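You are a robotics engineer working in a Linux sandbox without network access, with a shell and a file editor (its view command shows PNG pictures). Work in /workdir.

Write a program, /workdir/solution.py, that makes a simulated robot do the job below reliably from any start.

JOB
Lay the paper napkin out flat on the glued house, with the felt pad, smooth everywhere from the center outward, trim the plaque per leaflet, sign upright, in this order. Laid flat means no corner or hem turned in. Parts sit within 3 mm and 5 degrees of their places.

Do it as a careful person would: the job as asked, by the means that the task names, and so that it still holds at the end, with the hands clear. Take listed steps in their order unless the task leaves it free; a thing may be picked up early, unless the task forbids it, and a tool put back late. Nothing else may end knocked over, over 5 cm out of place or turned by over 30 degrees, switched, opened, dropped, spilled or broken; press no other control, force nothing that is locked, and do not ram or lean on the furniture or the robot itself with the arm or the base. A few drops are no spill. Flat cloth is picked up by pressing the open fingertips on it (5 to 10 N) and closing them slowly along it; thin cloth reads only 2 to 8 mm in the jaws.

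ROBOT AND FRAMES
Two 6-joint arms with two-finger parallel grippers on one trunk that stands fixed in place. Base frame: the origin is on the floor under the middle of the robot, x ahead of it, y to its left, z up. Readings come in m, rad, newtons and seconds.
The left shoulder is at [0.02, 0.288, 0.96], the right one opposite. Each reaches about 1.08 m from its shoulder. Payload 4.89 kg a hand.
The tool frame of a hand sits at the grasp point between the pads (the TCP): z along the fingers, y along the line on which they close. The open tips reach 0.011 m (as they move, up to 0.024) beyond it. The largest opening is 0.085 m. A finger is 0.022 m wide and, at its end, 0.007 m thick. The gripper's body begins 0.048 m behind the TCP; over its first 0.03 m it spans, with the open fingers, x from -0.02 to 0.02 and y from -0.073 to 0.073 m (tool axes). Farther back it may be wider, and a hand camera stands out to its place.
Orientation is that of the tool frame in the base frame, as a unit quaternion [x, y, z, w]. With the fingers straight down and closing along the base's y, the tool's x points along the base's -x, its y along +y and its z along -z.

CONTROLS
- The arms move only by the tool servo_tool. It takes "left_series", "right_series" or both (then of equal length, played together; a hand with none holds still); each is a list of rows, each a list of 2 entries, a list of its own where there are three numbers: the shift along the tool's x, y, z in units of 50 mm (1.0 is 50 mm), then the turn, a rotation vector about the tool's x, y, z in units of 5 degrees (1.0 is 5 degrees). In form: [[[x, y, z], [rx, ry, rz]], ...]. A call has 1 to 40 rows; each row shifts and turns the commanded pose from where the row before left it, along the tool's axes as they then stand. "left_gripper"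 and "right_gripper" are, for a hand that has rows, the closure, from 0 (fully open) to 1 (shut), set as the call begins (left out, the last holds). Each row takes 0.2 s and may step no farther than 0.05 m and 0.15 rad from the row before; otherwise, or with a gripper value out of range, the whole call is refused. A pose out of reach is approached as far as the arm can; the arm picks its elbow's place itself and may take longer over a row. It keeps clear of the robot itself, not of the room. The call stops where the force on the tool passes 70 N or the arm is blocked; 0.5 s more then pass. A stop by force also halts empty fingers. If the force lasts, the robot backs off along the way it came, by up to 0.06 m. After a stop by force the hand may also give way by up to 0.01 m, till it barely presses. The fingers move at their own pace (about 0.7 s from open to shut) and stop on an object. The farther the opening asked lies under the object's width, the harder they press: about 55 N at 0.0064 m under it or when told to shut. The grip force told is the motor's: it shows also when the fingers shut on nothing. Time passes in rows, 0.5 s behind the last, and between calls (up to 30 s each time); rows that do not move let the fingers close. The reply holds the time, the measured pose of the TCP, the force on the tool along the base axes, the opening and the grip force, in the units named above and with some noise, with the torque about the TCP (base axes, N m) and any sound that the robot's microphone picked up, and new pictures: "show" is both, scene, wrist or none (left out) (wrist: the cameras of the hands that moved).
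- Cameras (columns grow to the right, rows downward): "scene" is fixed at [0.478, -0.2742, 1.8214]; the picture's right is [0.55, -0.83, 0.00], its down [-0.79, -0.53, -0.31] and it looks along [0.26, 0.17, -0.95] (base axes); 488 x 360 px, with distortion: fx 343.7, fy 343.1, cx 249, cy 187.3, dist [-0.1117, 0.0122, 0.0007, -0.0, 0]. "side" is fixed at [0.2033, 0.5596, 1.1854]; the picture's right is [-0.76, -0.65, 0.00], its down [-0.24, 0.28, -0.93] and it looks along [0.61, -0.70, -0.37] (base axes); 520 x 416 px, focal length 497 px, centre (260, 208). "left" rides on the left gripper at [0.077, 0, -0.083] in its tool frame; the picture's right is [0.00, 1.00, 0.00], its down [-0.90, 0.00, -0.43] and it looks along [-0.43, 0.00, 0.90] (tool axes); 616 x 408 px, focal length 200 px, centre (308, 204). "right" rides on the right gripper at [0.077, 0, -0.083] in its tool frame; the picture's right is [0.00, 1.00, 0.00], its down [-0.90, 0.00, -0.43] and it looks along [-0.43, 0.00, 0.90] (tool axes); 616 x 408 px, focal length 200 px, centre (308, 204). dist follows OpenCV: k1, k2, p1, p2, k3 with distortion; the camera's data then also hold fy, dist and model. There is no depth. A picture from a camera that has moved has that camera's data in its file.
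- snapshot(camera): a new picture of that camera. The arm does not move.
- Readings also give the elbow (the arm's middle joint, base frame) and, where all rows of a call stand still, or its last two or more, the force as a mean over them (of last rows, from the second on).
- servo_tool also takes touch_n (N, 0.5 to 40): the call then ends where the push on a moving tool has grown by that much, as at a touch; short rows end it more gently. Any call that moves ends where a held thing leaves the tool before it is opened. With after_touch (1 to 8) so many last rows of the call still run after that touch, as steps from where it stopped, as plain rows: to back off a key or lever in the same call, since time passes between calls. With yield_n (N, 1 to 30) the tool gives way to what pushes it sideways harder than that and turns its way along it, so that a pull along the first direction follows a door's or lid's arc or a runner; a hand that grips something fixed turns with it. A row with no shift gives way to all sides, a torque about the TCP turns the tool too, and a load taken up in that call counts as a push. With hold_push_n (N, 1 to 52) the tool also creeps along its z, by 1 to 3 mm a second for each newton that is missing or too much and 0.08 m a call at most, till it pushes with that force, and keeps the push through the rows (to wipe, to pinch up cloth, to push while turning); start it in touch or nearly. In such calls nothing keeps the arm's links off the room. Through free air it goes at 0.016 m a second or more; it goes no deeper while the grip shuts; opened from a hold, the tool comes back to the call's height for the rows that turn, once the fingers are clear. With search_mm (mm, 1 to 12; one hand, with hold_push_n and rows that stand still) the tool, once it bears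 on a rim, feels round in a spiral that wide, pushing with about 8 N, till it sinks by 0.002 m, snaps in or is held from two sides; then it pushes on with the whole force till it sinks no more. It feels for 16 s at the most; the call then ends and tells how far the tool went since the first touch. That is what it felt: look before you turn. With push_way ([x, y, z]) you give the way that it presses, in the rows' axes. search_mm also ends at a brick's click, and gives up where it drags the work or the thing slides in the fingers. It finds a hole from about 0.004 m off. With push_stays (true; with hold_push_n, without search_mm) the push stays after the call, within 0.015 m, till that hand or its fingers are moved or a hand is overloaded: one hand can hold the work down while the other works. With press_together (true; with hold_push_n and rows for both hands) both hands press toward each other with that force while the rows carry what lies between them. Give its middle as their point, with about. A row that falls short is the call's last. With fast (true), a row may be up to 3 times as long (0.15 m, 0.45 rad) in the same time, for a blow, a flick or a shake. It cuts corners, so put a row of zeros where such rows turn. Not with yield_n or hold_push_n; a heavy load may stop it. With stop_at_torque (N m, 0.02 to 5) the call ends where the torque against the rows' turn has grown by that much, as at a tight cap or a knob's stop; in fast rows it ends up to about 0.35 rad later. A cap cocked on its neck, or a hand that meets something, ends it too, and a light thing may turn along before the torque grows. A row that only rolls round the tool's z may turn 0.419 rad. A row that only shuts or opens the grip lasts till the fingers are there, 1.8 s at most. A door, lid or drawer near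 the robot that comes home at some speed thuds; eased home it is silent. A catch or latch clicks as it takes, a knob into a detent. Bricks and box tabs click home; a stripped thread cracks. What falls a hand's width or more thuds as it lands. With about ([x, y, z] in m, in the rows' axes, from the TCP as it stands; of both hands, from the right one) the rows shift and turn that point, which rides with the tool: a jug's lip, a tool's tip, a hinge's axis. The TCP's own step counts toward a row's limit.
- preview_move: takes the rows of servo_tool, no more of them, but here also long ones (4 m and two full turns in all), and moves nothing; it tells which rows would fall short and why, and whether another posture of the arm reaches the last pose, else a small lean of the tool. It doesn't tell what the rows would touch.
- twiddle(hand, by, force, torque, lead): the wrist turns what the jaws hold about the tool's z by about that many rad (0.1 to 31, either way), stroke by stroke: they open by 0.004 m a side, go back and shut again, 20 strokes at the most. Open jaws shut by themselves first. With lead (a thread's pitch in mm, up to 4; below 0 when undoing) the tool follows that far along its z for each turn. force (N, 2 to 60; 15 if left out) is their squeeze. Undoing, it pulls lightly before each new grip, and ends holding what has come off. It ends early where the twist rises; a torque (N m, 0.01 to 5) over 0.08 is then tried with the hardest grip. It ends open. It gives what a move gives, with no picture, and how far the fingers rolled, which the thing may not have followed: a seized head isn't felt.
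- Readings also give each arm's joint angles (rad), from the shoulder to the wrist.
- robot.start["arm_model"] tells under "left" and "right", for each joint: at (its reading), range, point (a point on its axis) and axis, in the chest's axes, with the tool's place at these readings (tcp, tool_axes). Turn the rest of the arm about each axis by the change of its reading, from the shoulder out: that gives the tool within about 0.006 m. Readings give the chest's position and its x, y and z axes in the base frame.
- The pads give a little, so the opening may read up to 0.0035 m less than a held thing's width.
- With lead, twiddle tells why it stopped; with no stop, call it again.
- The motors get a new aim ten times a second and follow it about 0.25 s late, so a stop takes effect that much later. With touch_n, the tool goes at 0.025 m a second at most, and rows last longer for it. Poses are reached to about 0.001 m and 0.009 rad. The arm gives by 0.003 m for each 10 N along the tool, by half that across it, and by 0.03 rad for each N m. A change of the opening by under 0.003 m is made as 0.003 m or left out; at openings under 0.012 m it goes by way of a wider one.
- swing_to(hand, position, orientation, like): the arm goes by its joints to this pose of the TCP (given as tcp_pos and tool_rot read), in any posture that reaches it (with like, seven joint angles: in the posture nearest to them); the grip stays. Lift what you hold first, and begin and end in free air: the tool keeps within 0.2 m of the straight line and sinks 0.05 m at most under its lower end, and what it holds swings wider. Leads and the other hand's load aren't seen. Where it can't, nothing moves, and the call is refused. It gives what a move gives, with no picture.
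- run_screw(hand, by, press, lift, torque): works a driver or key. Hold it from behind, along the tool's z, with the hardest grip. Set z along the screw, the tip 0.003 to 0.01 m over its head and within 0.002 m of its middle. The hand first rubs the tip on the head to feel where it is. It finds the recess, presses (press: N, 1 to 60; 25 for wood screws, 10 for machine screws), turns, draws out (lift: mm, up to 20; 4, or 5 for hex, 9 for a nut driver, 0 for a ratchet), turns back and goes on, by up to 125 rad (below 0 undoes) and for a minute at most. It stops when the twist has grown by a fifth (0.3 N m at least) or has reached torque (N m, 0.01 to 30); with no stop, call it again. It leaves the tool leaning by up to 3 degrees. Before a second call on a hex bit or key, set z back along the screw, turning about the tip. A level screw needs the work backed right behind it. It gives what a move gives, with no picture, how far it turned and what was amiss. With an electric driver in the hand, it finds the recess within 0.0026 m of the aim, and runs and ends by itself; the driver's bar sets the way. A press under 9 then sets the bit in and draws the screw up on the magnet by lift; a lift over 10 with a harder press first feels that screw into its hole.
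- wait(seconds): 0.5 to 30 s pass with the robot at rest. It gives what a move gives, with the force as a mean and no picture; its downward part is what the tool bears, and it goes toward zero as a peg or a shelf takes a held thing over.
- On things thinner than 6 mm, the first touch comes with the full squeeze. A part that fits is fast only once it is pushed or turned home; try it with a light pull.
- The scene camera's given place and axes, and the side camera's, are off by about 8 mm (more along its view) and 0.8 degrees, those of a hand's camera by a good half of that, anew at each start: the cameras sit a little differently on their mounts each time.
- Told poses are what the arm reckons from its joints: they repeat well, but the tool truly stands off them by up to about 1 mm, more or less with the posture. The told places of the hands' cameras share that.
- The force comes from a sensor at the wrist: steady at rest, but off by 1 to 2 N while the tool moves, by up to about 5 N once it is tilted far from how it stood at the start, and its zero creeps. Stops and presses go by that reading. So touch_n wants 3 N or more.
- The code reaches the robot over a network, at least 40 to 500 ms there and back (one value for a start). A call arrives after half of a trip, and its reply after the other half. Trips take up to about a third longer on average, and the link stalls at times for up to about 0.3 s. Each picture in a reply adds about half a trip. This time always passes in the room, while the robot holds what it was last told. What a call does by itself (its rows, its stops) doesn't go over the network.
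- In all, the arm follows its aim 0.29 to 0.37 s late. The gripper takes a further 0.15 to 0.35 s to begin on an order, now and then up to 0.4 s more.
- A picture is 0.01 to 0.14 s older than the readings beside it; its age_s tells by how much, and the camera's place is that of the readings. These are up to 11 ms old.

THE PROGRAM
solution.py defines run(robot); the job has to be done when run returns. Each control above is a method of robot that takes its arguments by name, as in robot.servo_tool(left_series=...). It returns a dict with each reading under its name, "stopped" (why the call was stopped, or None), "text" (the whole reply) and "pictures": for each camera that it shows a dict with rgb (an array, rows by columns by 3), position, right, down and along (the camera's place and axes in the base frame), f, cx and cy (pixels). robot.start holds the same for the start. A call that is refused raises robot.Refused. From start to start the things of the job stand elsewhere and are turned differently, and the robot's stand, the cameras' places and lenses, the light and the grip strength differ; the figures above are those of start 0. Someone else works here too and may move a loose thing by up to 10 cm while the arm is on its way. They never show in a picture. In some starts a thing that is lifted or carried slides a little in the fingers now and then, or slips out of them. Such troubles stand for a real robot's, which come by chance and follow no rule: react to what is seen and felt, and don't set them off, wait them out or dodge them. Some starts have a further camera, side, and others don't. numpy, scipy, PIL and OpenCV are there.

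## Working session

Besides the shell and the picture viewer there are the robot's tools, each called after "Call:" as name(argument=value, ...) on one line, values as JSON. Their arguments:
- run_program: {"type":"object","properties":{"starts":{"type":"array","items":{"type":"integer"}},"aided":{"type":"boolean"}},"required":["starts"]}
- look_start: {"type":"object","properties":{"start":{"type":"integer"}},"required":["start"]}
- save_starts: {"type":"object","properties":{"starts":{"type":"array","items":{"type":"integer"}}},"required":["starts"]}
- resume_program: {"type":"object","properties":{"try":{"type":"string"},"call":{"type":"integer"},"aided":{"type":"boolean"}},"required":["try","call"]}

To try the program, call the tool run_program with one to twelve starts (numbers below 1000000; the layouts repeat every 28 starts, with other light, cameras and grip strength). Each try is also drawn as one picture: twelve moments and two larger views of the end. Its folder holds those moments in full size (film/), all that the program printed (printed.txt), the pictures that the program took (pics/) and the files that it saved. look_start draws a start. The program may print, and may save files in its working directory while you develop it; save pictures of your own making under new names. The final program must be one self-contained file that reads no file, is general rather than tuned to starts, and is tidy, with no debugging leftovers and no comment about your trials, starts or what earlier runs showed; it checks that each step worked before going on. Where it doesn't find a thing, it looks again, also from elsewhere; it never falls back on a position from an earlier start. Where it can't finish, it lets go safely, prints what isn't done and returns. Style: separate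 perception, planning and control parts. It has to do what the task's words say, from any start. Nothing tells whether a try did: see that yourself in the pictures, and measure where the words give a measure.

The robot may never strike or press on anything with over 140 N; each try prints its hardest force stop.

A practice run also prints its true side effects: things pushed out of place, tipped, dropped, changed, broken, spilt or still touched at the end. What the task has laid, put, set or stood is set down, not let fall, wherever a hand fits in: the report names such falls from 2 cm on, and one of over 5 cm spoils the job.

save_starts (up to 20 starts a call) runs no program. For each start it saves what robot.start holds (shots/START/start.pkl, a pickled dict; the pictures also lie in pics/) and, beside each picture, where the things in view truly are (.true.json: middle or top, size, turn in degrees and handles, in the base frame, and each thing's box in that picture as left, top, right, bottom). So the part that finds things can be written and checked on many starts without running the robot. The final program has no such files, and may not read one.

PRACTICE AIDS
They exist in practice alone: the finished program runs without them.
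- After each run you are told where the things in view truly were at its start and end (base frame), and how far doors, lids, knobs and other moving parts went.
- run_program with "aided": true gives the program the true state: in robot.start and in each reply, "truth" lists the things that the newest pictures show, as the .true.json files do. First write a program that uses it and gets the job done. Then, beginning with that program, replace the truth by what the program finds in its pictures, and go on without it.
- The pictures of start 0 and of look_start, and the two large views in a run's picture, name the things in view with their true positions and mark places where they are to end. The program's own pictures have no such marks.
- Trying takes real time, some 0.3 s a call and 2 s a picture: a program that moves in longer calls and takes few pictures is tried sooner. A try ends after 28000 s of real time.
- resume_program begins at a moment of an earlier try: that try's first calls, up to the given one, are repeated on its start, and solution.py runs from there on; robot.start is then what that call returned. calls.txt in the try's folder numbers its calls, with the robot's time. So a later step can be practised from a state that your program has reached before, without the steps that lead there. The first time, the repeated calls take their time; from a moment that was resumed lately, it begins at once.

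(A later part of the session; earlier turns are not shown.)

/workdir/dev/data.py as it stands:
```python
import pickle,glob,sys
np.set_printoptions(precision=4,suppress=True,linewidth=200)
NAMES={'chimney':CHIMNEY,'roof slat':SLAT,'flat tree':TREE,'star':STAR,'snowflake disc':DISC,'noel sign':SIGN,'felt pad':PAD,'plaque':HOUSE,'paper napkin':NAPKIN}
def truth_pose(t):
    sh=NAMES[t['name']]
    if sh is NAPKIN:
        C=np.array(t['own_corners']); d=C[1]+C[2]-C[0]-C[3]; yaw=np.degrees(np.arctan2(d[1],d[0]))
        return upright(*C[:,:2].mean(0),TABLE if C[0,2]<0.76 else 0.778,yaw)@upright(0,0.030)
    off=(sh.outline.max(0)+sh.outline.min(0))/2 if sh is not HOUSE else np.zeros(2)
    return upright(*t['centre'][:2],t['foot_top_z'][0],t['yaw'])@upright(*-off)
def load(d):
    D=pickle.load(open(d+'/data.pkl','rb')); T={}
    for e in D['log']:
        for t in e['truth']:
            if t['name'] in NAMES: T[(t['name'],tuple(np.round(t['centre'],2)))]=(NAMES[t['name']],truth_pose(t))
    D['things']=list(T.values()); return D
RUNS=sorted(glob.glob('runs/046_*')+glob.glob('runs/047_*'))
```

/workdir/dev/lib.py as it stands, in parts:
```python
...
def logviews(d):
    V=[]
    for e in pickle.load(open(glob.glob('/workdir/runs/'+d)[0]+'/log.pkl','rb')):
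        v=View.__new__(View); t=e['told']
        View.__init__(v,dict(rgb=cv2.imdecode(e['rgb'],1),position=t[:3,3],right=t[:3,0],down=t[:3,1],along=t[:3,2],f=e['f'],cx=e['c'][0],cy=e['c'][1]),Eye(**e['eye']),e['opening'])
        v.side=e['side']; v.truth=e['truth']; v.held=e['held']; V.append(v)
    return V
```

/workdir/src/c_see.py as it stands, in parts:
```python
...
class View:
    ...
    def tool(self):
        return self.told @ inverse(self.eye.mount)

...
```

```bash
cd /workdir; cat src/g_work.py src/i_trim.py src/j_run.py | cut -c1-200
```

```text
SWEEP = (("left", 0.62, 0.42, 8), ("right", 0.62, -0.12, 8), ("right", 0.76, -0.30, -8),
         ("right", 0.62, -0.48, 8), ("left", 0.76, 0.24, -8), ("left", 0.62, 0.06, 8))
ROUND_VIEWS = ((0.26, 0, 10), (0.20, -90, -5), (0.17, 0, 0), (0.20, 75, 15), (0.24, 170, -15))
AWKWARD = 3.5  # the cost of a grasp from which a stopover is thought of


class Hands:
    """Finds things on the table, takes them and puts them down."""

    def __init__(self, robot):
        link = Link(robot)
        self.arms = {side: Arm(link, side) for side in HANDS}
        self.bench = self.planner = None

    # ---- Getting about

    def travel(self, arm, goal, opening=None, speed=0.2):
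        widest = max(arm.opening, opening or 0)
        for pose in self.planner.route(arm.side, arm.pose, goal, widest, arm.grasp):
            upward = level_distance(pose, arm.pose) < 3 * MM
            arm.move(pose, min(speed, 0.1) if upward else speed, None if upward else opening)
        if opening is not None and abs(arm.opening - opening) > 3 * MM:
            arm.set_opening(opening)

    def park(self, side):
        if distance(self.arms[side].pose, PARKED[side]) > 0.02:
            self.travel(self.arms[side], PARKED[side])

    def alone(self, side):
        """The arm of a side, with the other one out of its way."""
        self.park(other_hand(side))
        return self.arms[side]

    # ---- Looking

    def sweep(self, attempt):
        """Views of the whole table from high above it, from other places at each attempt."""
        views = []
        for side, x, y, lean in SWEEP:
            position = np.array([x, y, 1.13]) + attempt * np.array([-0.02, 0.05 * (-1) ** attempt, 0])
            self.arms[side].move(camera_at(position, 0, lean), opening=FULL_OPENING)
            views.append(self.arms[side].look())
        return views

    def survey(self):
        """Finds the plaque, learns from it how the cameras sit, and then finds everything else."""
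        views, plaque = [], None
        kinematics = {side: arm.kinematics for side, arm in self.arms.items()}
        for attempt in range(3):
            views += self.sweep(attempt)
            plaque = plaque or self.measure_plaque(views)
            found = find_things(views, plaque["left"]) if plaque else []
            if len(found) == len(LOOSE):
                known = [(BOARD, plaque["left"]), (HOUSE, plaque["left"]), *found]
                self.bench = Bench(plaque, [Thing(*item) for item in found],
                                   *survey_clutter(views, known, plaque["left"]))
                self.planner = Planner(self.bench, kinematics)
                note([(t.shape.name[:4], truth_error(t.shape, t.pose)) for t in self.bench.loose])
                return
        raise Trouble(f"{'not all of the kit' if plaque else 'no plaque'} was found")

    def measure_plaque(self, views):
        """The plaque's pose as each hand measures it, or None."""
        own = {side: [view for view in views if view.eye is arm.eye] for side, arm in self.arms.items()}
        for side, arm in self.arms.items():
            arm.eye.wood, arm.eye.error = table_tint(own[side]), np.eye(4)
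        for house in sightings(HOUSE, views, WORKTOP, count=2):
            fits = {side: self.calibrate(self.arms[side], house.pose, own[side]) for side in HANDS}
            if all(fit.support > FOUND for fit in fits.values()):
                return {side: fit.pose for side, fit in fits.items()}
        return None

    def calibrate(self, arm, plaque, far_views):
        """Looks at the plaque from all round, and fits both its pose and that of the camera."""
        views, arm.eye.error = [], np.eye(4)
        other = self.arms[other_hand(arm.side)]
        if abs(other.pose[1, 3]) < 0.4:
            other.move(PARKED[other.side])
        for height, yaw, lean in ROUND_VIEWS:
            yaw *= -1 if arm.side == "left" else 1
            pose = viewpoint(arm.kinematics, plaque[:3, 3] + HOUSE_TOP * UP, height, yaw, lean)
            if pose is not None:
                arm.move(pose)
                views.append(arm.look())
        house, board = (HOUSE, np.eye(4)), (BOARD, np.eye(4))
        fit = fit_pose([house], plaque, views, searches=(16, 8, 4, 2), calibrate=True)
        fit = fit_pose([house, board], fit.pose, views + far_views, searches=(4, 2, 2), calibrate=True)
        note("calib", arm.side, "%.2f" % fit.support, truth_error(HOUSE, fit.pose))
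        return fit

    def look_on(self, point, height, side=None, yaw=0.0, lean=0.0):
        """An arm and its view from above a point; the nearer arm unless one is asked for."""
        side = side or HANDS[int(point[1] < 0.04)]
        for side in (side, other_hand(side)):
            pose = viewpoint(self.arms[side].kinematics, point, height, yaw, lean)
            if pose is not None:
                arm = self.alone(side)
                self.travel(arm, pose, None if arm.grasp else FULL_OPENING)
                return arm, arm.look()
        raise Trouble("a spot is out of sight")

    def locate(self, thing, side=None):
        """Measures from near by where a thing lies, and gives that view. If need be it is sought."""
        shape = thing.shape
        for attempt in range(5):
            expected = thing.pose
            view = self.look_on(expected[:3, 3], 0.20 + 0.02 * attempt, side)[1]
            fit = best_fit(find_again(shape, [view], Area.around(expected[:3, 3], 0.16, 2 * MM),
                                      self.bench.solids(but=thing), 1 if thing.upset else 0.7))
            doubt = thing.upset or fit.support < FOUND or tilt_of(fit.pose) > 1 or fit.pose[2, 3] > TABLE + MM
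            if doubt and fit.support > 0.15 and shape is not NAPKIN:
                if self.study(thing, fit.pose):
                    return view
            elif fit.support > FOUND:
                pose = nearest_turned([fit.pose @ turn for turn in shape.turns], expected)
                thing.pose = read_marking(shape, pose, view)
                if distance(thing.pose, expected) < 40 * MM:
                    return view
                continue
            self.search(thing, attempt)
            side = None
        raise Trouble(f"the {shape.name} was not found")

    def study(self, thing, guess):
        """Looks from three sides on a thing that may lie in any way; tells whether it was made out."""
        middle = transform(guess, thing.shape.corners.mean(0))
        views = [self.look_on(middle, 0.19, None, yaw, lean)[1] for yaw, lean in ((-70, 20), (70, 20), (0, 0))]
        fit = find_upset(thing.shape, views, Area.around(middle, 0.1, 2 * MM), self.bench.solids(but=thing))
        if fit.support < FOUND:
            return False
        thing.pose = fit.pose if tilt_of(fit.pose) > 45 else read_marking(thing.shape, fit.pose, views[-1])
        return True

    def search(self, thing, attempt):
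        """Looks all over the table for a thing that isn't where it was thought to be."""
        for side in HANDS:
            self.park(side)
        fit = best_fit(find_again(thing.shape, self.sweep(attempt % 3), WORKTOP, self.bench.solids()))
        if fit.support > 0.3:
            thing.pose = fit.pose

    def still_there(self, arm, thing):
        """Whether the hand's camera shows the thing where it was. If so, it is measured anew."""
        view = arm.look()
        fit = fit_pose([(thing.shape, np.eye(4))], thing.pose, [view], searches=(10, 5, 2, 2))
        note("there", thing.shape.name, "%.2f" % fit.support, brief(inverse(thing.pose) @ fit.pose), truth_error(thing.shape, fit.pose))
        if fit.support < FOUND or distance(fit.pose, thing.pose) > 6 * MM:
            return False
        thing.pose = read_marking(DISC, fit.pose, view) if thing.shape is DISC else fit.pose
        return True

    def follow_plaque(self, side=None, height=0.21, spot=(0, 0)):
        """Measures the plaque anew from above a spot of it, for it slides easily. Gives pose and view."""
        for higher in (0, 0.03, -0.02, 0.06):
            top = transform(self.bench.plaque["left"], (*spot, HOUSE_TOP))
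            arm, view = self.look_on(top, height + higher, side)
            expected = self.bench.plaque[arm.side]
            fit = find_plaque(self.bench.assembly, expected, view, arm.load)
            note("follow", arm.side, "%.2f" % fit.support, brief(inverse(expected) @ fit.pose), truth_error(HOUSE, fit.pose), napkin_truth())
            if fit.support > FOUND:
                self.bench.move_plaque(arm.side, fit.pose)
                if distance(fit.pose, expected) < 50 * MM:
                    return fit.pose, view
        raise Trouble("the plaque was lost from sight")

    def hover(self, arm, place_of):
        """Brings the thing in hand above the plaque, and measures both anew.

        `place_of` gives the hand's pose there from what is known of them.
        """
        for _ in range(3):
            self.travel(arm, raised(place_of(), HOVER), speed=0.12)
            view, plaque = arm.look(), self.bench.plaque[arm.side]
            self.check_hold(arm, view)
            fit = fit_pose(self.bench.assembly, plaque, [view], searches=(8, 4, 2, 2), blockers=arm.load)
            note("near", "%.2f" % fit.support, brief(inverse(plaque) @ fit.pose))
            if fit.support > 0.3 and distance(fit.pose, plaque) < 4 * MM:
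                return
            if distance(self.follow_plaque(arm.side)[0], plaque) < 2 * MM:
                break
        self.travel(arm, raised(place_of(), HOVER), speed=0.12)
        self.check_hold(arm)

    # ---- Taking and putting down

    def persist(self, step, *arguments):
        """Does a step, and takes it up again when a thing slips."""
        for _ in range(5):
            try:
                return step(*arguments)
            except Slipped as mishap:
                print(f"{mishap}; trying again")
                note("SLIP", mishap)
                self.mind_losses()
        raise Trouble("things keep slipping")

    def mind_losses(self):
        """Notes where a thing has fallen from a hand, and brings that hand clear of it."""
        for arm in self.arms.values():
            if arm.grasp and not arm.holds:
                thing, pose = arm.grasp.thing, arm.load[0][1]
                thing.pose = upright(*pose[:2, 3], self.bench.floor_at(pose[:3, 3]), yaw_of(pose))
                thing.upset = True
                self.let_go(arm, arm.grasp)

    def fetch(self, thing, aims):
        """The arm that has a thing in a grasp that suits one of the aims, after stopovers if need be."""
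        for _ in range(9):
            for arm in self.arms.values():
                if arm.grasp and self.planner.best_aim(arm.grasp, aims)[0] < AWKWARD:
                    return arm
                if arm.grasp:
                    self.set_down(arm, self.planner.stopovers(thing, aims))
            grasp = self.planner.transfer(thing, aims)[1]
            self.locate(thing, grasp and grasp.side)
            if thing.misses > 1:
                self.drag_free(thing)
            elif thing.toppled:
                self.stand_up(thing)
            else:
                cost, direct = self.planner.transfer(thing, aims)
                stopovers = self.planner.stopovers(thing, aims) if cost > AWKWARD else []
                grasp = self.planner.transfer(thing, stopovers, limit=cost - 2.5)[1] or direct
                note("fetch", thing.shape.name, grasp and (grasp.side, grasp.grip, "lean %.0f cost %.1f" % (np.degrees(np.arcsin(-grasp.tool[2, 0])), cost)), "" if grasp is direct else "via")
                if not grasp:
                    self.drag_free(thing)
                elif self.take(grasp) and grasp is direct:
                    return self.arms[grasp.side]
        raise Trouble(f"the {thing.shape.name} could not be taken")

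    def take(self, grasp):
        """Takes a thing and lifts it a little. False if it has moved or wasn't caught."""
        arm, thing, blocked = self.alone(grasp.side), grasp.thing, False
        above = max(thing.shape.height, np.ptp(thing.shape.corners @ grasp.up)) + (12 - grasp.grip.tips) * MM
        self.travel(arm, grasp.over(thing.pose, above), grasp.opening, 0.15)
        if self.still_there(arm, thing):
            arm.move(grasp.over(thing.pose, above - 6 * MM), 0.03)
            arm.feel_to(thing.pose @ grasp.tool, 6, 0.025)
            blocked = distance(arm.pose, thing.pose @ grasp.tool) > 4 * MM
            if not blocked and self.still_there(arm, thing) and self.grip(arm, grasp):
                thing.origin, thing.misses = thing.pose if thing.origin is None else thing.origin, 0
                arm.rise(15 * MM, 0.05)
                self.check_hold(arm)
                return True
        self.let_go(arm, grasp)
        if blocked:
            note("BLOCKED", thing.shape.name)
            thing.misses += 1
            for other in self.bench.loose:
                if other is not thing and level_distance(other.pose, thing.pose) < 0.15:
                    self.locate(other)
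        return False

    def drag_free(self, thing):
        """Slides a thing that the fingers don't get round, with their tips on top of it."""
        side, poses, opening = self.planner.drag(thing)
        note("DRAG", thing.shape.name, side, (poses[1] - poses[0])[:3, 3] / MM)
        self.slide(self.alone(side), poses, opening, 4)
        thing.pose, thing.misses, thing.upset = shifted(thing.pose, (poses[1] - poses[0])[:3, 3]), 0, True

    def stand_up(self, thing):
        """Lifts a toppled thing and passes it to the other hand, which can set it down upright."""
        plan = self.planner.handover(thing, self.planner.liftings(thing))
        if not plan:
            self.drag_free(thing)
        elif self.take(plan[0]):
            first = plan[0]
            giver, taker = self.arms[first.side], self.arms[other_hand(first.side)]
            self.meet(*plan)
            if is_upside_down(*giver.load[0], taker.look(), giver.pose):
                taker.move(backed(taker.pose, STANDOFF))
                self.park(taker.side)
                first.tool = thing.shape.overturned @ first.tool
                plan = self.planner.handover(thing, [(0, first)])
                if plan:
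                    self.meet(*plan)
            keeper = self.pass_on(giver, taker, plan[1]) if plan else giver
            rests = thing.shape.rests[1:] if keeper is giver else [np.eye(4)]
            self.set_down(keeper, [aim for rest in rests for aim in self.planner.resting_places(thing, rest)])

    def meet(self, first, second, pose):
        """Brings the thing to where it is passed, and the other hand before it."""
        note("pass", first.side, first.grip.x, second.grip.x, pose[:3, 3] / MM)
        giver, taker = self.arms[first.side], self.arms[second.side]
        self.travel(giver, pose @ first.tool, speed=0.1)
        self.travel(taker, backed(pose @ second.tool, STANDOFF), second.opening, 0.15)
        taker.move(backed(giver.load[0][1] @ second.tool, 40 * MM), 0.05)

    def pass_on(self, giver, taker, grasp):
        """Gives the arm that has the thing afterwards; the other one is brought clear."""
        goal = giver.load[0][1] @ grasp.tool
        if not taker.feel_to(goal, 6, 0.025):
            taker.set_opening(0)
        taker.grasp = grasp
        note("passed", taker.opening, feel(taker, goal), giver.opening)
        keeper, spare = (taker, giver) if taker.holds else (giver, taker)
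        width, spare.grasp = spare.grasp.width, None
        spare.set_opening(width + RELEASE)
        spare.move(backed(spare.pose, STANDOFF), 0.05)
        self.park(spare.side)
        return keeper

    def grip(self, arm, grasp):
        """Shuts the fingers. In a light grasp they then have to come to rest on the pad's rim."""
        if not grasp.light:
            arm.set_opening(0)
        elif arm.close_gently(grasp.width):
            grasp.width = arm.opening
            arm.press(3, 1.6)
        else:
            return False
        note("grip", arm.opening, arm.squeeze, feel(arm, grasp.thing.pose @ grasp.tool))
        grasp.tool = inverse(grasp.thing.pose) @ arm.pose
        arm.grasp = grasp
        return arm.holds and (arm.holds_lightly or not grasp.light)

    def check_hold(self, arm, view=None):
        """Measures how the thing sits in the fingers, from a new view unless one is given."""
        view, grasp = view or arm.look(), arm.grasp
        alike = [(shape, pose) for shape, pose in self.bench.solids(arm.side, but=grasp.thing)
                 if shape is grasp.thing.shape]
        fit = fit_held(grasp.thing.shape, view.tool @ inverse(grasp.tool), view, alike)
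        note("  true", truth_error(grasp.thing.shape, fit.pose))
        if fit.support > FOUND:
            grasp.tool = inverse(fit.pose) @ view.tool

    def let_go(self, arm, grasp):
        arm.grasp = None
        arm.set_opening(min(grasp.opening, max(arm.opening, grasp.width) + RELEASE))
        arm.rise(HOVER)

    def set_down(self, arm, aims):
        """Sets the thing in hand on the table, at the aim that suits its grasp best."""
        grasp = arm.grasp
        cost, aim = self.planner.best_aim(grasp, aims)
        if cost == np.inf:
            raise Trouble(f"there is nowhere to put the {grasp.thing.shape.name}")
        self.travel(arm, raised(aim.pose @ grasp.tool, 15 * MM), speed=0.12)
        self.check_hold(arm)
        arm.move(raised(aim.pose @ grasp.tool, 6 * MM), 0.04)
        arm.feel_to(raised(aim.pose @ grasp.tool, -10 * MM), 4)
        grasp.thing.pose, grasp.thing.upset = aim.pose, tilt_of(aim.pose) > 1
        self.let_go(arm, grasp)

    def slide(self, arm, poses, opening, force):
        """Moves a thing under two fingertips that go through some poses."""
        self.lay_fingers(arm, poses[0], opening, force)
        for pose in poses[1:]:
            goal = raised(pose, arm.pose[2, 3] - pose[2, 3])
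            arm.press_along(force, arm.rows_to(goal, 0.005, turn=0.05) + [STILL])
            note("slide", feel(arm, pose))
        arm.rise(HOVER, 0.05)

    def lay_fingers(self, arm, pose, opening, force, **options):
        """Presses the spread fingertips on a thing. The sensor's zero shifts with the hand's tilt."""
        self.travel(arm, raised(pose, HOVER), opening, 0.15)
        arm.move(raised(pose, 7 * MM), 0.05, within=1 * MM)
        arm.play([STILL] * 3)
        zero = arm.reading("ft_force")[2]
        if not arm.feel_to(raised(pose, -10 * MM), 3):
            raise Trouble("the fingertips meet nothing")
        arm.press(max(force + zero, 1), 1.0, **options)
        note("fingers %.1f" % zero, feel(arm, pose))

    def withdraw(self):
        """Lowers whatever is still held till it rests, lets it go, and brings both hands clear."""
        for arm in self.arms.values() if self.planner else ():
            grasp = arm.grasp
            with suppress(Trouble):
                if grasp and grasp.thing.shape is not NAPKIN:
                    self.set_down(arm, self.planner.resting_places(grasp.thing))
            with suppress(Trouble):
                if arm.grasp:
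                    arm.grasp = None
                    arm.feel_to(raised(arm.pose, TABLE - arm.pose[2, 3]), 4, 0.025)
                    self.let_go(arm, grasp)
            with suppress(Trouble):
                self.park(arm.side)




class Trimmer:
    """Pushes the trimmings onto their pegs."""

    def __init__(self, hands):
        self.hands, self.bench, self.planner = hands, hands.bench, hands.planner

    def aims(self, place, side="left"):
        return aims_at(place.shape, self.bench.plaque[side] @ place.pose)

    def fill(self, place):
        """Fills a place, and any earlier one that its part has left."""
        for _ in range(6):
            place_now = next(other for other in PLACES if other not in self.bench.fitted)
            thing = min(self.bench.things(place_now.shape), key=lambda thing: (
                not thing.upset, self.planner.transfer(thing, self.aims(place_now))[0]))
            side = self.hands.persist(self.push_on, thing, place_now)
            if side:
                self.bench.loose.remove(thing)
                self.bench.fitted.append(place_now)
                self.review(side)
            if len(self.bench.fitted) > PLACES.index(place):
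                return
        raise Trouble(f"the {place_now.shape.name} doesn't go into its place")

    def review(self, side):
        """Looks whether all fitted parts sit; one that doesn't in two near views is loose again."""
        doubts = dict.fromkeys(reversed(self.bench.fitted), 0)
        while doubts:
            place = next(iter(doubts))
            plaque, view = self.hands.follow_plaque(side, (0.22, 0.18)[doubts[place]], 0.6 * place.pose[:2, 3])
            doubts[place] += 1
            doubts = {other: count for other, count in doubts.items()
                      if not sits(other, plaque, view, self.bench.fitted)}
            if doubts.get(place) == 2:
                note("ASTRAY", place.shape.name)
                del doubts[place]
                self.bench.fitted.remove(place)
                self.bench.loose.append(Thing(place.shape, plaque @ place.pose, upset=True))

    def push_on(self, thing, place):
        """Gives the side of the hand that got the part home; else it is laid aside for a new grasp."""
        arm = self.hands.fetch(thing, self.aims(place))
        for _ in range(2):
            cost, aim = self.planner.best_aim(arm.grasp, self.aims(place, arm.side))
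            if cost == np.inf:
                break
            if self.insert(arm, place, aim.pose):
                self.hands.let_go(arm, arm.grasp)
                return arm.side
            arm.rise(HOVER, 0.04)
            self.hands.check_hold(arm, self.hands.follow_plaque(arm.side)[1])
        self.hands.set_down(arm, self.planner.stopovers(thing, self.aims(place)))
        return None

    def hand_at(self, arm, pose, planned):
        """The pose of the hand when the part in it has a pose on the plaque, turned about as planned."""
        aims = aims_at(arm.grasp.thing.shape, self.bench.plaque[arm.side] @ pose)
        return nearest_turned([aim.pose for aim in aims], planned) @ arm.grasp.tool

    def insert(self, arm, place, planned):
        """Lowers the part in hand onto its pegs and presses it home; tells whether it went."""
        way_in = partial(self.hand_at, arm, self.planner.way_in(place), planned)
        self.hands.hover(arm, way_in)
        seat, beside = self.hand_at(arm, place.pose, planned), way_in()
        arm.move(raised(beside, HOVER - 4 * MM), 0.03, within=1 * MM)
        if arm.feel_to(raised(beside, 17 * MM), 4, 0.012):
            note("bump", feel(arm, seat))
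            return False
        arm.move(raised(seat, 16 * MM), 0.02, within=0.5 * MM)
        arm.feel_to(seat, 4)
        note("touch", feel(arm, seat))
        for search, slack in (({}, 3 * MM), ({"search_mm": 4}, 5.5 * MM)):
            arm.press(12, 1.6, **search)
            note("press", search, feel(arm, seat))
            if arm.pose[2, 3] < seat[2, 3] + slack:
                arm.press(3, 1.0)
                return True
        return False
def run(robot):
    """Does the steps of the job in their order, and tells which are left if one of them fails."""
    hands = Hands(robot)
    left = ["laying the napkin", "smoothing it", *(f"fitting the {place.shape.name}" for place in PLACES)]
    try:
        hands.survey()
        paperer, trimmer = Paperer(hands), Trimmer(hands)
        steps = [paperer.lay, paperer.smooth, *(partial(trimmer.fill, place) for place in PLACES)]
        for step in steps:
            step()
            left.pop(0)
    except Trouble as trouble:
        print(f"Stopped: {trouble}. Not done: {', '.join(left)}.")
        note("TROUBLE", trouble)
    else:
        print("The napkin is laid and smoothed, and the plaque is trimmed.")
    hands.withdraw()
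```

```bash
cd /workdir; cat src/h_paper.py | cut -c1-200; cat dev/x_3.py; cat dev/ed.py; cat dev/n.sh dev/tl.sh; ls runs | tail -3; ls
```

```text
PAT = 5.5  # N, on the pad as it pats
RUB = 4    # N, on the pad as it strokes
HOLD = 5   # N, on the fingers that hold the napkin meanwhile


class Paperer:
    """Lays the napkin on the house and smooths it."""

    def __init__(self, hands):
        self.hands, self.bench, self.planner = hands, hands.bench, hands.planner
        self.plan = Smoothing(self.bench, self.planner.kinematics)
        (self.napkin,), (self.pad,) = self.bench.things(NAPKIN), self.bench.things(PAD)
        self.print = None
        self.lies = np.eye(4)  # the napkin's pose on the house
        self.flat = False

    @property
    def centre(self):
        """Where the napkin's centre lies on the house."""
        return transform(self.lies, (*self.plan.CENTRE, 0))[:2]

    def lies_within(self, offset, turn):
        """Whether the napkin is flat, and its centre and its turn are that near to the house's."""
        return (self.flat and np.linalg.norm(self.centre - self.plan.CENTRE) < offset
                and abs(yaw_of(self.lies)) < turn)

    def inspect(self, side=None):
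        """Measures how the napkin lies, twice if it looks creased; tells whether it is on the house."""
        for height in (0.21, 0.24):
            plaque, view = self.hands.follow_plaque(side, height)
            top = raised(plaque, HOUSE_TOP)
            fit = self.print.find(view, top)
            self.napkin.pose, self.lies = fit.pose, inverse(top) @ fit.pose
            self.flat = fit.support > 0.5 and self.print.flaw(view, fit.pose) < 0.7
            note("PRINT", "%.2f flaw %.2f" % (fit.support, self.print.flaw(view, fit.pose)), brief(self.lies))
            if self.flat:
                break
        return fit.support > 0.35

    # ---- Laying

    def lay(self):
        """Lays the napkin, and lays it anew if it comes to lie askew or creased."""
        for _ in range(4):
            self.draw_in()
            side = self.hands.persist(self.spread)
            self.bench.loose.remove(self.napkin)
            if not self.inspect(side):
                self.bench.loose.append(self.napkin)
            elif self.lies_within(15 * MM, 12):
                self.draw_in()
                self.true_up(side)
                if self.lies_within(8 * MM, 8):
                    return
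        raise Trouble("the napkin doesn't come to lie flat on the house")

    def draw_in(self):
        """Draws the plaque a little nearer if upright hands don't reach all of the house."""
        for _ in range(3):
            shift = self.planner.plaque_shift()
            if shift is None:
                return
            side, touching = self.planner.pull(shift)
            arm, clear = self.hands.alone(side), -12 * MM * unit(shift)
            self.hands.travel(arm, raised(shifted(touching, clear), HOVER), opening=0.0)
            if not arm.feel_to(shifted(touching, clear), 4, 0.025):
                arm.feel_to(shifted(touching, shift), 25, 0.015)
                note("draw", shift / MM, feel(arm, shifted(touching, shift)))
                arm.move(shifted(arm.pose, clear / 2), 0.03)
            arm.rise(HOVER)
            self.hands.follow_plaque(side)

    def spread(self):
        """Lifts the napkin by its tip and draws it over the house. Gives the side that did it."""
        grasp, (lifted, *way) = self.pick_up()
        arm = self.hands.arms[grasp.side]
        for pose, speed in zip((lifted, *way[:-1]), (0.1, 0.1, 0.05, 0.05)):
            arm.move(pose, speed)
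        arm.move(way[-1], 0.05, within=0.7 * MM)
        arm.feel_to(raised(way[-1], -18 * MM), 3)
        arm.press(4, 0.6)
        arm.grasp = None
        for opening in (GATHER / 2, GATHER):
            arm.press(4, 0.6, opening=opening)
        arm.rise(HOVER, 0.05)
        return arm.side

    def pick_up(self):
        """Pinches the napkin, wherever it lies. Gives the grasp and the way onto the house."""
        for _ in range(5):
            on_table = self.napkin in self.bench.loose
            if on_table:
                view = self.hands.locate(self.napkin, "left")
                self.print = self.print or Print(view, self.napkin.pose)
                if angle_between(self.napkin.pose, self.bench.plaque["left"]) > 20:
                    self.swivel()
                    continue
            grasp, way = self.planner.pinch(self.napkin)
            if self.pinch(self.hands.alone(grasp.side), grasp, on_table):
                if not on_table:
                    self.bench.loose.append(self.napkin)
                return grasp, way
        raise Trouble("the napkin could not be picked up")

    def swivel(self):
        """Turns the napkin where it lies, for it would curl if it were turned while it hangs."""
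        side, poses = self.planner.swivel(self.napkin)
        arm = self.hands.alone(side)
        self.hands.travel(arm, raised(poses[0], HOVER), SWIVEL, 0.15)
        if self.hands.still_there(arm, self.napkin):
            self.hands.slide(arm, poses, SWIVEL, 3)
            self.napkin.pose = poses[-1] @ inverse(poses[0]) @ self.napkin.pose

    def pinch(self, arm, grasp, on_table):
        """Gathers a fold of the napkin between the fingertips; tells whether they have it."""
        self.hands.travel(arm, raised(self.napkin.pose @ grasp.tool, 45 * MM), GATHER, 0.15)
        for height in (9 * MM, 6 * MM):
            if on_table and not self.hands.still_there(arm, self.napkin):
                arm.rise(HOVER)
                return False
            arm.move(raised(self.napkin.pose @ grasp.tool, height), 0.05, within=0.7 * MM)
        arm.feel_to(raised(self.napkin.pose @ grasp.tool, -10 * MM), 3)
        arm.press(5, 1.2)
        for opening in (GATHER * 2 / 3, GATHER / 3, 0):
            arm.press(5, 0.6, opening=opening)
        arm.grasp = grasp
        note("pinch", arm.side, arm.opening, feel(arm, self.napkin.pose @ grasp.tool))
        if not arm.holds:
            self.hands.let_go(arm, grasp)
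        return arm.grasp is not None

    def true_up(self, side):
        """Slides the napkin with two fingertips if it is plainly off the house."""
        for _ in range(3):
            if self.lies_within(6 * MM, 6) or not self.flat:
                return
            arm, plaque, end = self.hands.alone(side), self.bench.plaque[side], self.plan.nudging(side)
            self.hands.slide(arm, [plaque @ self.lies @ inverse(plaque) @ end, end], SPREAD, RUB)
            self.inspect(side)

    # ---- Smoothing

    def smooth(self):
        """Pats the napkin down, rubs each half from the centre outward, and puts the pad back."""
        for side in HANDS:
            self.hands.persist(self.smooth_half, side, self.plan.dabs(side), self.plan.strokes(side))
            self.hands.persist(self.put_pad_down, side)
            if not self.inspect(other_hand(side)):
                raise Trouble("the napkin has come off the house")
        if not self.lies_within(10 * MM, 10):
            print("The napkin doesn't look quite flat and in place after smoothing.")

    def smooth_half(self, side, dabs, strokes):
        """One hand's turn with the pad. Spots are struck off the two lists as they are done."""
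        arm = self.hands.fetch(self.pad, self.plan.aims(side))
        self.hands.hover(arm, partial(self.hand_at, arm, self.plan.CENTRE))
        self.pat(arm, dabs)
        self.rub(arm, strokes)
        note("half", peek(1))

    def put_pad_down(self, side):
        """The left hand leaves the pad where the right one can take it; that one puts it back."""
        if side == "right":
            aims = [Aim(self.pad.origin)]
            self.hands.set_down(self.hands.fetch(self.pad, aims), aims)
        elif self.hands.arms[side].grasp:
            self.hands.set_down(self.hands.arms[side], self.planner.stopovers(self.pad, self.plan.aims("right")))

    def hand_at(self, arm, spot):
        """The pose of the hand when the pad in it rests on a spot of the house."""
        pad = self.plan.pad_at(arm.side, spot)
        return nearest_turned([pad @ turn @ arm.grasp.tool for turn in PAD.turns],
                              pose_of(rotation=hand_down(0)))

    def touch_down(self, arm, pose, hop, force):
        """Comes down on the napkin from a little above, and makes sure that the pad isn't wedged."""
        arm.move(raised(pose, hop), 0.1)
        arm.move(raised(pose, 3 * MM), 0.05)
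        arm.press(force, 1.4)
        if not arm.holds_lightly:
            arm.grasp.light = False
            arm.rise(hop)
            raise Slipped("the felt pad has jammed in the fingers")

    def pat(self, arm, spots):
        while spots:
            self.touch_down(arm, self.hand_at(arm, spots[0]), 20 * MM, PAT)
            note("dab", spots[0] / MM, feel(arm, self.hand_at(arm, spots[0])), arm.squeeze, peek(len(spots) % 5 == 1))
            spots.pop(0)
            arm.rise(20 * MM)

    def rub(self, arm, ends):
        """Strokes from the centre to each end while the other hand keeps the napkin from sliding."""
        holder = self.hands.arms[other_hand(arm.side)]
        aside = raised(self.hand_at(arm, self.plan.CENTRE + 0.07 * self.plan.toward(arm.side)), HOVER)
        arm.move(aside, 0.1)
        try:
            self.hands.lay_fingers(holder, *self.plan.holding(holder.side, self.centre), HOLD, push_stays=True)
            while ends:
                self.stroke(arm, ends[0])
                note("stroke", ends[0] / MM, np.array(holder.reading("ft_force")), peek(len(ends) % 2))
                ends.pop(0)
            arm.move(aside, 0.1)
        finally:
            holder.rise(HOVER, 0.05)
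            self.hands.park(holder.side)

    def stroke(self, arm, end):
        for _ in range(3):
            start, finish = self.hand_at(arm, self.centre), self.hand_at(arm, end)
            self.touch_down(arm, start, 15 * MM, RUB)
            goal = shifted(arm.pose, (finish - arm.pose)[:3, 3] * (1 - UP))
            arm.press_along(RUB, arm.rows_to(goal, 0.022))
            short = distance(arm.pose, goal)
            note("   ", feel(arm, finish), arm.squeeze)
            arm.rise(15 * MM)
            if short < 8 * MM:
                return
        raise Trouble("a stroke of the pad doesn't get to the rim")


RNG=[None]; DROPS=[0]
_hover=Hands.hover
def hover(H,arm,place_of):
    rng=RNG[0]; g=arm.grasp; sh=g.thing.shape
    if sh is not PAD and DROPS[0]<4 and rng.random()<(.55 if sh in (SLAT,CHIMNEY) else .25):
        DROPS[0]+=1; way=H.planner.route(arm.side,arm.pose,raised(place_of(),HOVER),arm.opening,g)
        arm.move(way[0],.1); mid=arm.kinematics.between(way[0],way[1],rng.uniform(.05,.95))
        arm.move(mid,.12)
        if sh in (SLAT,CHIMNEY):
            opts=[raised(mid@pose_of(rotation=turned([np.radians(s*(30 if sh is SLAT else 40)),0,0])),.008) for s in (-1,1)]
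            opts=[o for o in opts if arm.kinematics.reaches(o)]
            if opts: arm.move(max(opts,key=lambda o:arm.kinematics.joints(o)[:,2].min()),.1)
        arm.grasp=None; arm.set_opening(g.width+.02); arm.grasp=g; note('DROPPED',sh.name); raise Slipped('test drop')
    return _hover(H,arm,place_of)
Hands.hover=hover
def run(robot):
    H=Hands(robot); H.survey(); RNG[0]=np.random.default_rng(int(robot.start['pictures']['left']['rgb'].astype(int).sum()))
    try:
        Paperer(H).draw_in(); T=Trimmer(H)
        for place in PLACES: T.fill(place)
        note('DONE',*[truth_place(p.shape,p.pose) for p in PLACES])
    except Trouble as e: note('TROUBLE',e); print(e)
    H.withdraw()
def sub(f,a,b,n=1):
    f='/workdir/src/'+f; s=open(f).read(); assert s.count(a)>=1,(f,a); open(f,'w').write(s.replace(a,b) if n==0 else s.replace(a,b,n))
def cut(f,a,b,new=''):
    f='/workdir/src/'+f; s=open(f).read(); i=s.index(a); j=s.index(b,i+1) if b else len(s); open(f,'w').write(s[:i]+new+s[j:])
#!/bin/bash
# n.sh RUNGLOB PATTERN : compact notes
for d in /workdir/runs/$1; do echo "== $(basename $d)"; grep -E "$2" $d/notes.txt | sed -E 's/follow (l|r)[a-z]+ ([0-9.]+) \([^)]*\) \[[^]]*\]/\1 \2/; s/ 0\.0 \| -?0\.0 -?0\.0//; s/  +/ /g; s/\[ /[/g' | cut -c1-${3:-140}; done
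#!/bin/bash
# tl.sh RUN N [FILTEROUT]: last notes
echo "== $1"; grep -vE " true |${3:-zzzz}" /workdir/runs/$1/notes.txt | tail -n $2 | sed -E 's/stopped in //; s/; the commanded.*//; s/ \| -?0\.0 -?0\.0//g; s/np.float64//g; s/Grip\(x=//; s/, (y|yaw|width|tips)=/,/g; s/, cost=[0-9.]*\)//; s/nap d.*//; s/([0-9]\.[0-9]{2})[0-9]+/\1/g; s/  +/ /g' | cut -c1-${W:-115}
081_start23
081_start24
081_start27
dev
exp
notes.txt
pics
runs
shots
solution.py
src
src_old_0255
src_old_0310
src_old_0700
src_old_0900
src_old_1000
start0
tools
v
```

```bash
cd /workdir; cat dev/sh2.py; cat dev/lib.py | head -50; grep -n "" runs/081_start14/notes.txt | awk -F: '{print}' | grep -E "^[0-9]+: *(10[6-9][0-9]|11[0-6][0-9])" | grep -v " true " | sed -E 's/stopped in //; s/; the commanded.*//; s/ \| -?0\.0 -?0\.0//g; s/np.float64//g; s/  +/ /g' | cut -c1-130 | head -60
```

```text
exec(open('/workdir/dev/lib.py').read())
ims=[]; cache={}
for a in sys.argv[2:]:
    run,ps=a.split(':')
    V=cache.setdefault(run,None) or logviews(run); cache[run]=V
    for p in map(int,ps.split(',')):
        v=V[p-1]; th=[(SHAPES[v.held[0]],v.tool@inverse(v.held[1]))] if v.held else []
        v.rgb=255*(v.rgb/255)**.75
        im=overlay(v,th,1,False)[:330,58:558].copy(); cv2.putText(im,'%s p%d'%(run[9:],p),(5,20),0,0.6,(0,255,0),2); ims.append(im)
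sheet(ims,int(sys.argv[1]))
import glob as _g
exec(''.join(open(f).read() for f in sorted(_g.glob('/workdir/src/[a-e]_*.py')))+open('/workdir/dev/data.py').read())
import time
def mkviews(D):
    eyes={}; V=[]
    for e in D['log']:
        h=e['side']
        if h not in eyes: eyes[h]=Eye(inverse(e['tool'])@camera_pose(e['picture']))
        v=View(e['picture'],eyes[h],e['opening']); v.tag=e['tag']; v.side=h; V.append(v)
    for h in eyes: eyes[h].wood=table_tint([v for v in V if v.side==h and v.tag=='survey'])
    return eyes,V
def err(shape,p,T):
    d=inverse(T)@p; per=360/shape.symmetry
    return d[:2,3]*1e3,(yaw_of(d)+per/2)%per-per/2
def calibrated(D,show=False):
    eyes,V=mkviews(D); P={}; I=np.eye(4)
    f=sightings(HOUSE,[v for v in V if v.tag=='survey'],WORKTOP,count=2)[0]
    for h in HANDS:
        g=fit_pose([(HOUSE,I)],f.pose,[v for v in V if v.side==h and v.tag=='calib'],searches=(16,8,4,2),calibrate=True)
        g=fit_pose([(HOUSE,I),(BOARD,I)],g.pose,[v for v in V if v.side==h and v.tag in('calib','survey')],searches=(4,2,2),calibrate=True)
        P[h]=g.pose; T=[T for s,T in D['things'] if s is HOUSE][0]
        if show: print(h,eyes[h].wood.round(2),'%.2f %.2f'%(f.support,g.support),'cam',(eyes[h].error[:3,3]*1e3).round(1),np.degrees(turn_of(eyes[h].error)).round(2),'house',np.round(g.pose[:2,3]*1e3-T[:2,3]*1e3,1),'%.2f'%err(HOUSE,g.pose,T)[1])
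    return eyes,V,P
def cached(d):
    import os
    if not os.path.exists(d+'/cal.pkl'):
        D=load(d); eyes,V,P=calibrated(D); pickle.dump(({h:eyes[h].error for h in eyes},P),open(d+'/cal.pkl','wb'))
    D=load(d); eyes,V=mkviews(D); E,P=pickle.load(open(d+'/cal.pkl','rb'))
    for h in eyes: eyes[h].error=E[h]
    return D,eyes,V,P
def overlay(v,things,s=2,mask=True):
    im=cv2.resize(v.rgb[...,::-1].astype(np.uint8),None,fx=s,fy=s,interpolation=cv2.INTER_CUBIC); cl=v.clear()
    if mask:
        c,_=cv2.findContours(cv2.resize(v.clear(0),None,fx=s,fy=s,interpolation=cv2.INTER_NEAREST),cv2.RETR_LIST,cv2.CHAIN_APPROX_NONE); cv2.drawContours(im,c,-1,(0,255,255),1)
    for sh,T in things:
        for p in contour(sh,T,v,cl)[1]: cv2.circle(im,tuple(np.round((p*s-0.5)*16).astype(int)),12,(255,0,255),-1,shift=4)
    return im
def sheet(ims,cols,name='v/a.png'):
    H=max(i.shape[0] for i in ims); W=max(i.shape[1] for i in ims); M=np.zeros((-(-len(ims)//cols)*H,cols*W,3),np.uint8)
    for k,i in enumerate(ims): M[k//cols*H:k//cols*H+i.shape[0],k%cols*W:k%cols*W+i.shape[1]]=i if i.ndim==3 else i[...,None]
    cv2.imwrite('/workdir/'+name,M)
SHAPES={s.name:s for s in NAMES.values()}
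def logviews(d):
    V=[]
    for e in pickle.load(open(glob.glob('/workdir/runs/'+d)[0]+'/log.pkl','rb')):
        v=View.__new__(View); t=e['told']
        View.__init__(v,dict(rgb=cv2.imdecode(e['rgb'],1),position=t[:3,3],right=t[:3,0],down=t[:3,1],along=t[:3,2],f=e['f'],cx=e['c'][0],cy=e['c'][1]),Eye(**e['eye']),e['opening'])
        v.side=e['side']; v.truth=e['truth']; v.held=e['held']; V.append(v)
    return V
225:1061 p128 touch [-0.1 0.4 7.7] rot0.6 F[-1.1 2.3 1.9] 
226:1064 p128 press {} [-0.1 0.3 7.6] rot0.9 F[-4.3 1.8 12.3] 
227:1071 p128 STOP row 8 (right hand): it sank and bears again, or is held from two sides
228:1071 p128 press {'search_mm': 4} [ 2.4 -2.9 -0.4] rot0.8 F[-1.5 2.4 3.4] 
229:1082 p129 follow right 0.57 (-0.0 -0.3 0.0 -0.1) [-0.6 2.5 0.0 yaw-0.5 tilt0] nap d[-198.3 -12.2] rot-4 L[0 0 0 0] z[-38 -38 -
230:1082 p129 sits snow 0.83 86 (-0.2 0.1 0.0 0.5) [1.0 0.1 0.0 yaw0.0 tilt0]
231:1082 p129 sits tree 0.53 38 (0.5 -0.4 0.0 0.8) [-1.0 -0.8 0.0 yaw0.0 tilt0]
232:1082 p129 sits tree 0.76 67 (-0.3 -0.7 0.0 -1.3) [0.2 -0.3 0.0 yaw0.0 tilt0]
233:1082 p129 sits roof 0.87 78 (-3.0 2.5 0.0 -0.0) [-0.1 0.1 0.0 yaw1.0 tilt0]
234:1082 p129 sits roof 0.74 63 (-0.8 -1.1 0.0 0.1) [-0.2 0.6 0.0 yaw1.0 tilt0]
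235:1082 p129 sits chim 0.76 50 (0.3 -1.1 0.0 1.9) [0.1 0.5 0.0 yaw-1.0 tilt0]
236:1084 p130 follow right 0.62 (0.2 -0.1 0.0 0.1) [-0.7 2.3 0.0 yaw-0.4 tilt0] nap d[-198.3 -12.2] rot-4 L[0 0 0 0] z[-38 -38 -38
237:1084 p130 sits roof 0.93 82 (-0.7 0.9 0.0 0.1) [-0.1 0.1 0.0 yaw1.0 tilt0]
238:1088 p131 again star [('0.46 t0', '[-0.8 2.5 0.0 yaw-0.2 tilt0]')]
239:1088 p131 fetch star ('right', Grip(x=0, y=4, yaw=90, width=49.5, tips=4, cost=0.0), 'lean -24 cost 2.8') 
240:1093 p132 there star 0.61 (-0.2 0.2 0.0 0.1) [-1.0 2.5 0.0 yaw-0.1 tilt0]
241:1097 p133 there star 0.79 (-0.2 -0.3 0.0 -0.1) [-1.0 2.2 0.0 yaw-0.2 tilt0]
242:1100 p133 grip 0.0492 46.5 [-0.4 0.1 0.3] rot0.5 F[ 0.9 -0.1 1.8] 
243:1101 p134 held star 0.75 0.83 (-3.2 -0.8 -0.0 -0.7) (-2.5 -0.0 -2.9 | 0.4 -0.8 -0.7)
245:1110 p135 held star 0.73 0.84 (-0.0 0.0 0.0 0.7) (0.6 1.0 -3.4 | 0.7 -0.3 0.7)
247:1110 p135 near 0.40 (0.2 0.6 0.0 -0.0)
248:1122 p135 touch [ 0.3 -0.4 7.9] rot0.4 F[-1. 0.8 3.7] 
249:1125 p135 press {} [ 0.4 -0.3 7.7] rot0.3 F[-3.1 -0.7 12.8] 
250:1133 p135 STOP row 8 (right hand): it sank and bears again, or is held from two sides
251:1133 p135 press {'search_mm': 4} [ 1.6 -4.6 -0.4] rot1.1 F[-0.1 0.8 3.6] 
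252:1145 p136 follow right 0.61 (0.7 -0.6 0.0 -0.1) [-1.3 2.6 0.0 yaw-0.5 tilt0] nap d[-199.3 -12.1] rot-4 L[0 0 0 0] z[-38 -38 -3
253:1145 p136 sits star 0.74 77 (-0.0 0.1 0.0 -0.2) [-0.9 -0.0 0.0 yaw1.0 tilt0]
254:1145 p136 sits snow 0.86 43 (-0.5 0.1 0.0 0.8) [1.0 0.1 0.0 yaw0.0 tilt0]
255:1145 p136 sits tree 0.37 59 (-7.1 -0.8 0.0 3.1) [3.0 -6.8 0.0 yaw-1.0 tilt18]
256:1145 p136 sits tree 0.56 56 (-0.7 -0.5 0.0 -1.0) [1.2 -0.3 0.0 yaw1.0 tilt0]
257:1145 p136 sits roof 0.94 78 (0.5 -0.2 0.0 -0.2) [-0.1 0.1 0.0 yaw1.0 tilt0]
258:1145 p136 sits roof 0.44 58 (0.4 5.2 0.0 -4.2) [0.8 0.6 0.0 yaw1.0 tilt0]
259:1145 p136 sits chim 1.00 34 (0.1 -0.7 0.0 2.0) [1.1 0.5 0.0 yaw-1.0 tilt0]
260:1147 p137 follow right 0.55 (0.1 -0.3 0.0 0.1) [-1.5 2.4 0.0 yaw-0.4 tilt0] nap d[-199.3 -12.1] rot-4 L[0 0 0 0] z[-38 -38 -38
261:1147 p137 sits tree 0.61 119 (-7.0 -1.4 0.0 2.6) [3.0 -6.8 0.0 yaw-1.0 tilt18]
262:1147 p137 sits roof 0.58 52 (0.3 10.5 0.0 -0.3) [0.8 0.6 0.0 yaw1.0 tilt0]
263:1149 p138 follow right 0.54 (-0.3 -0.2 0.0 0.0) [-1.7 2.7 0.0 yaw-0.4 tilt0] nap d[-199.3 -12.1] rot-4 L[0 0 0 0] z[-38 -38 -3
264:1149 p138 sits tree 0.63 138 (-6.8 -1.6 0.0 1.7) [3.0 -6.8 0.0 yaw-1.0 tilt18]
265:1149 p138 sits roof 0.45 59 (-0.6 -0.3 0.0 -0.4) [0.8 0.6 0.0 yaw1.0 tilt0]
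266:1149 p138 ASTRAY tree
267:1158 p139 again tree [('0.61 t0', '[-1.2 1.5 0.0 yaw0.4 tilt18]'), ('0.18 t0', '[-17.2 -1.8 0.0 yaw22.4 tilt18]')]
```

```bash
cd /workdir; cat dev/debug.py | cut -c1-220; head -c 600 runs/081_start14/calls.txt; ls runs/081_start14 runs/081_start14/film
```

```text
import pickle
np.set_printoptions(precision=1,suppress=True,linewidth=200)
SPY=[0]; TRUTH={}; LOG=[]; CLOCK=[0]; NOTES=open('notes.txt','w')
NAMES={'chimney':CHIMNEY,'roof slat':SLAT,'flat tree':TREE,'star':STAR,'snowflake disc':DISC,'noel sign':SIGN,'felt pad':PAD,'plaque':HOUSE,'paper napkin':NAPKIN}
def note(*a): print('%4.0f p%d'%(CLOCK[0],len(LOG)),*a,file=NOTES,flush=True)
def brief(d): return '(%.1f %.1f %.1f | %.1f %.1f %.1f)'%(*d[:3,3]*1e3,*np.degrees(turn_of(d)))
def truth_pose(t):
    sh=NAMES[t['name']]
    if sh is NAPKIN:
        C=np.array(t['own_corners']); d=C[1]+C[2]-C[0]-C[3]; yaw=np.degrees(np.arctan2(d[1],d[0]))
        return upright(*C[:,:2].mean(0),C[:,2].min(),yaw)@upright(0,0.030)
    off=(sh.outline.max(0)+sh.outline.min(0))/2 if sh is not HOUSE else np.zeros(2)
    return upright(*t['centre'][:2],t['foot_top_z'][0],t['yaw'])@upright(*-off)
def truth_error(shape,pose):
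    T=[t for t in TRUTH.get('now',[]) if NAMES.get(t['name']) is shape]
    if not T: return ''
    t=min(T,key=lambda t:distance(truth_pose(t),pose)); d=inverse(truth_pose(t))@pose; per=360/shape.symmetry
    return '[%.1f %.1f %.1f yaw%.1f tilt%s]'%(*(pose-truth_pose(t))[:3,3]*1e3,(yaw_of(d)+per/2)%per-per/2,t.get('tilt'))
def truth_place(shape,place):
    return truth_error(shape,truth_pose(TRUTH['plaque'])@place) if 'plaque' in TRUTH else ''
def napkin_truth():
    T=[t for t in TRUTH.get('now',[]) if t['name']=='paper napkin']
    if not T or 'plaque' not in TRUTH: return ''
    t=T[0]; P=truth_pose(TRUTH['plaque']); Q=transform(inverse(P),t['own_corners'])*1e3; d=inverse(P)@truth_pose(t)
    return 'nap d%s rot%.0f L%s z%s top%.0f open%s'%(d[:2,3]*1e3,yaw_of(d),np.round(np.linalg.norm(Q-np.roll(Q,-1,0),axis=1)-108).astype(int),np.round(Q[:,2]-38).astype(int),t['top_z']*1e3-778,t['lies_open'])
def feel(arm,seat):
    r=arm.link.readings; snd=[l for l in r['text'].split('\n') if 'sound' in l or 'click' in l or 'heard' in l]
    return '%s rot%.1f F%s %s'%((arm.pose-seat)[:3,3]*1e3,angle_between(arm.pose,seat),np.array(arm.reading('ft_force')),snd or '')
class Spy:
    def __init__(s,r): SPY[0]=s; s.r=r; s.start=r.start; s.Refused=r.Refused; s.see(r.start)
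    def see(s,r):
        if r.get('truth'):
            TRUTH['now']=r['truth']
            for t in r['truth']:
                if t['name']=='plaque': TRUTH['plaque']=t
        CLOCK[0]=r.get('clock',CLOCK[0]); return r
    def snapshot(s,**k): return s.see(s.r.snapshot(**k))
    def servo_tool(s,**k):
        r=s.see(s.r.servo_tool(**k))
        if r['stopped'] and 'as much as' not in r['stopped']: note('STOP',r['stopped'])
        if 'thud' in r['text']: note('THUD')
        return r
_look=Arm.look
def look(self):
    v=_look(self); LOG.append(dict(side=self.side,rgb=cv2.imencode('.png',v.rgb.astype(np.uint8))[1],told=v.told,f=v.focal,c=v.centre,opening=v.opening,truth=(TRUTH.get('now') or [])+[TRUTH['plaque']]*('plaque' in TRUTH)
        held=self.grasp and (self.grasp.thing.shape.name,self.grasp.tool.copy()))); return v
Arm.look=look
_run=run
def run(robot):
    try: _run(Spy(robot))
    finally: pickle.dump(LOG,open('log.pkl','wb'))
def peek(do):
    if not do: return ''
    for cam in ('scene','left','right'):
        SPY[0].snapshot(camera=cam); s=napkin_truth()
        if s: return s
    return ''
1 2.3 s servo_tool
2 2.5 s snapshot
3 5.4 s servo_tool
4 5.7 s snapshot
5 8.1 s servo_tool
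6 8.3 s snapshot
7 10.8 s servo_tool
8 11.0 s snapshot
9 13.5 s servo_tool
10 13.8 s snapshot
11 16.3 s servo_tool
12 16.6 s snapshot
13 19.6 s servo_tool
14 19.9 s snapshot
15 23.5 s servo_tool
16 23.8 s snapshot
17 27.4 s servo_tool
18 27.7 s snapshot
19 30.9 s servo_tool
20 31.2 s snapshot
21 35.1 s servo_tool
22 35.4 s snapshot
23 41.9 s servo_tool
24 45.7 s servo_tool
25 45.9 s snapshot
26 49.6 s servo_tool
27 49.8 s snapshot
28 53.5 s servo_tool
29 53.8 s snapshot
30 57.0 s servo_tool
31 57.3 s snaruns/081_start14:
calls.txt
film
film.png
log.pkl
notes.txt
pics
printed.txt
solution.py

runs/081_start14/film:
00_0s.png
01_42s.png
02_95s.png
03_140s.png
04_206s.png
05_302s.png
06_379s.png
07_534s.png
08_758s.png
09_934s.png
10_1093s.png
11_1275s.png
```

```bash
cd /workdir; python3 - <<'E'
exec(open('/workdir/dev/lib.py').read())
V=logviews('081_start14')
for p in range(129,138):
    v=V[p-1]; print(p,v.side,(v.tool[:3,3]*1e3).round(),v.tool[:3,2].round(2),[(np.round(np.array(t['centre'])*1e3).tolist(),t.get('tilt')) for t in v.truth if t['name'] in('flat tree','star')])
E
python3 dev/sh2.py 2 081_start14:132,134,135,136
```

```text
129 right [904. -83. 930.] [ 0.17  0.   -0.98] [([780.0, -130.0, 771.0], 0), ([767.0, 74.0, 771.0], 0), ([931.0, -370.0, 750.0], 0)]
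130 right [877.  -1. 929.] [ 0.17  0.   -0.98] [([780.0, -130.0, 771.0], 0), ([767.0, 74.0, 771.0], 0), ([931.0, -370.0, 750.0], 0)]
131 right [ 967. -369.  865.] [ 0.09  0.   -1.  ] [([780.0, -130.0, 771.0], 0), ([767.0, 74.0, 771.0], 0), ([931.0, -370.0, 750.0], 0)]
132 right [ 930. -366.  796.] [ 0.05 -0.4  -0.92] [([780.0, -130.0, 771.0], 0), ([767.0, 74.0, 771.0], 0), ([931.0, -370.0, 750.0], 0)]
133 right [ 929. -366.  768.] [ 0.06 -0.4  -0.91] [([780.0, -130.0, 771.0], 0), ([767.0, 74.0, 771.0], 0), ([931.0, -370.0, 750.0], 0)]
134 right [ 929. -366.  783.] [ 0.06 -0.4  -0.91] [([780.0, -130.0, 771.0], 0), ([767.0, 74.0, 771.0], 0), ([930.0, -370.0, 765.0], 0)]
135 right [910.  83. 826.] [ 0.4   0.04 -0.92] [([780.0, -130.0, 771.0], 0), ([767.0, 74.0, 771.0], 0), ([913.0, 81.0, 808.0], 0)]
136 right [879.  37. 937.] [ 0.26 -0.   -0.96] [([779.0, -131.0, 771.0], 0), ([763.0, 79.0, 778.0], 18), ([914.0, 77.0, 768.0], 0)]
137 right [819.  34. 922.] [ 0.09 -0.   -1.  ] [([779.0, -131.0, 771.0], 0), ([763.0, 79.0, 778.0], 18), ([914.0, 77.0, 768.0], 0)]
```

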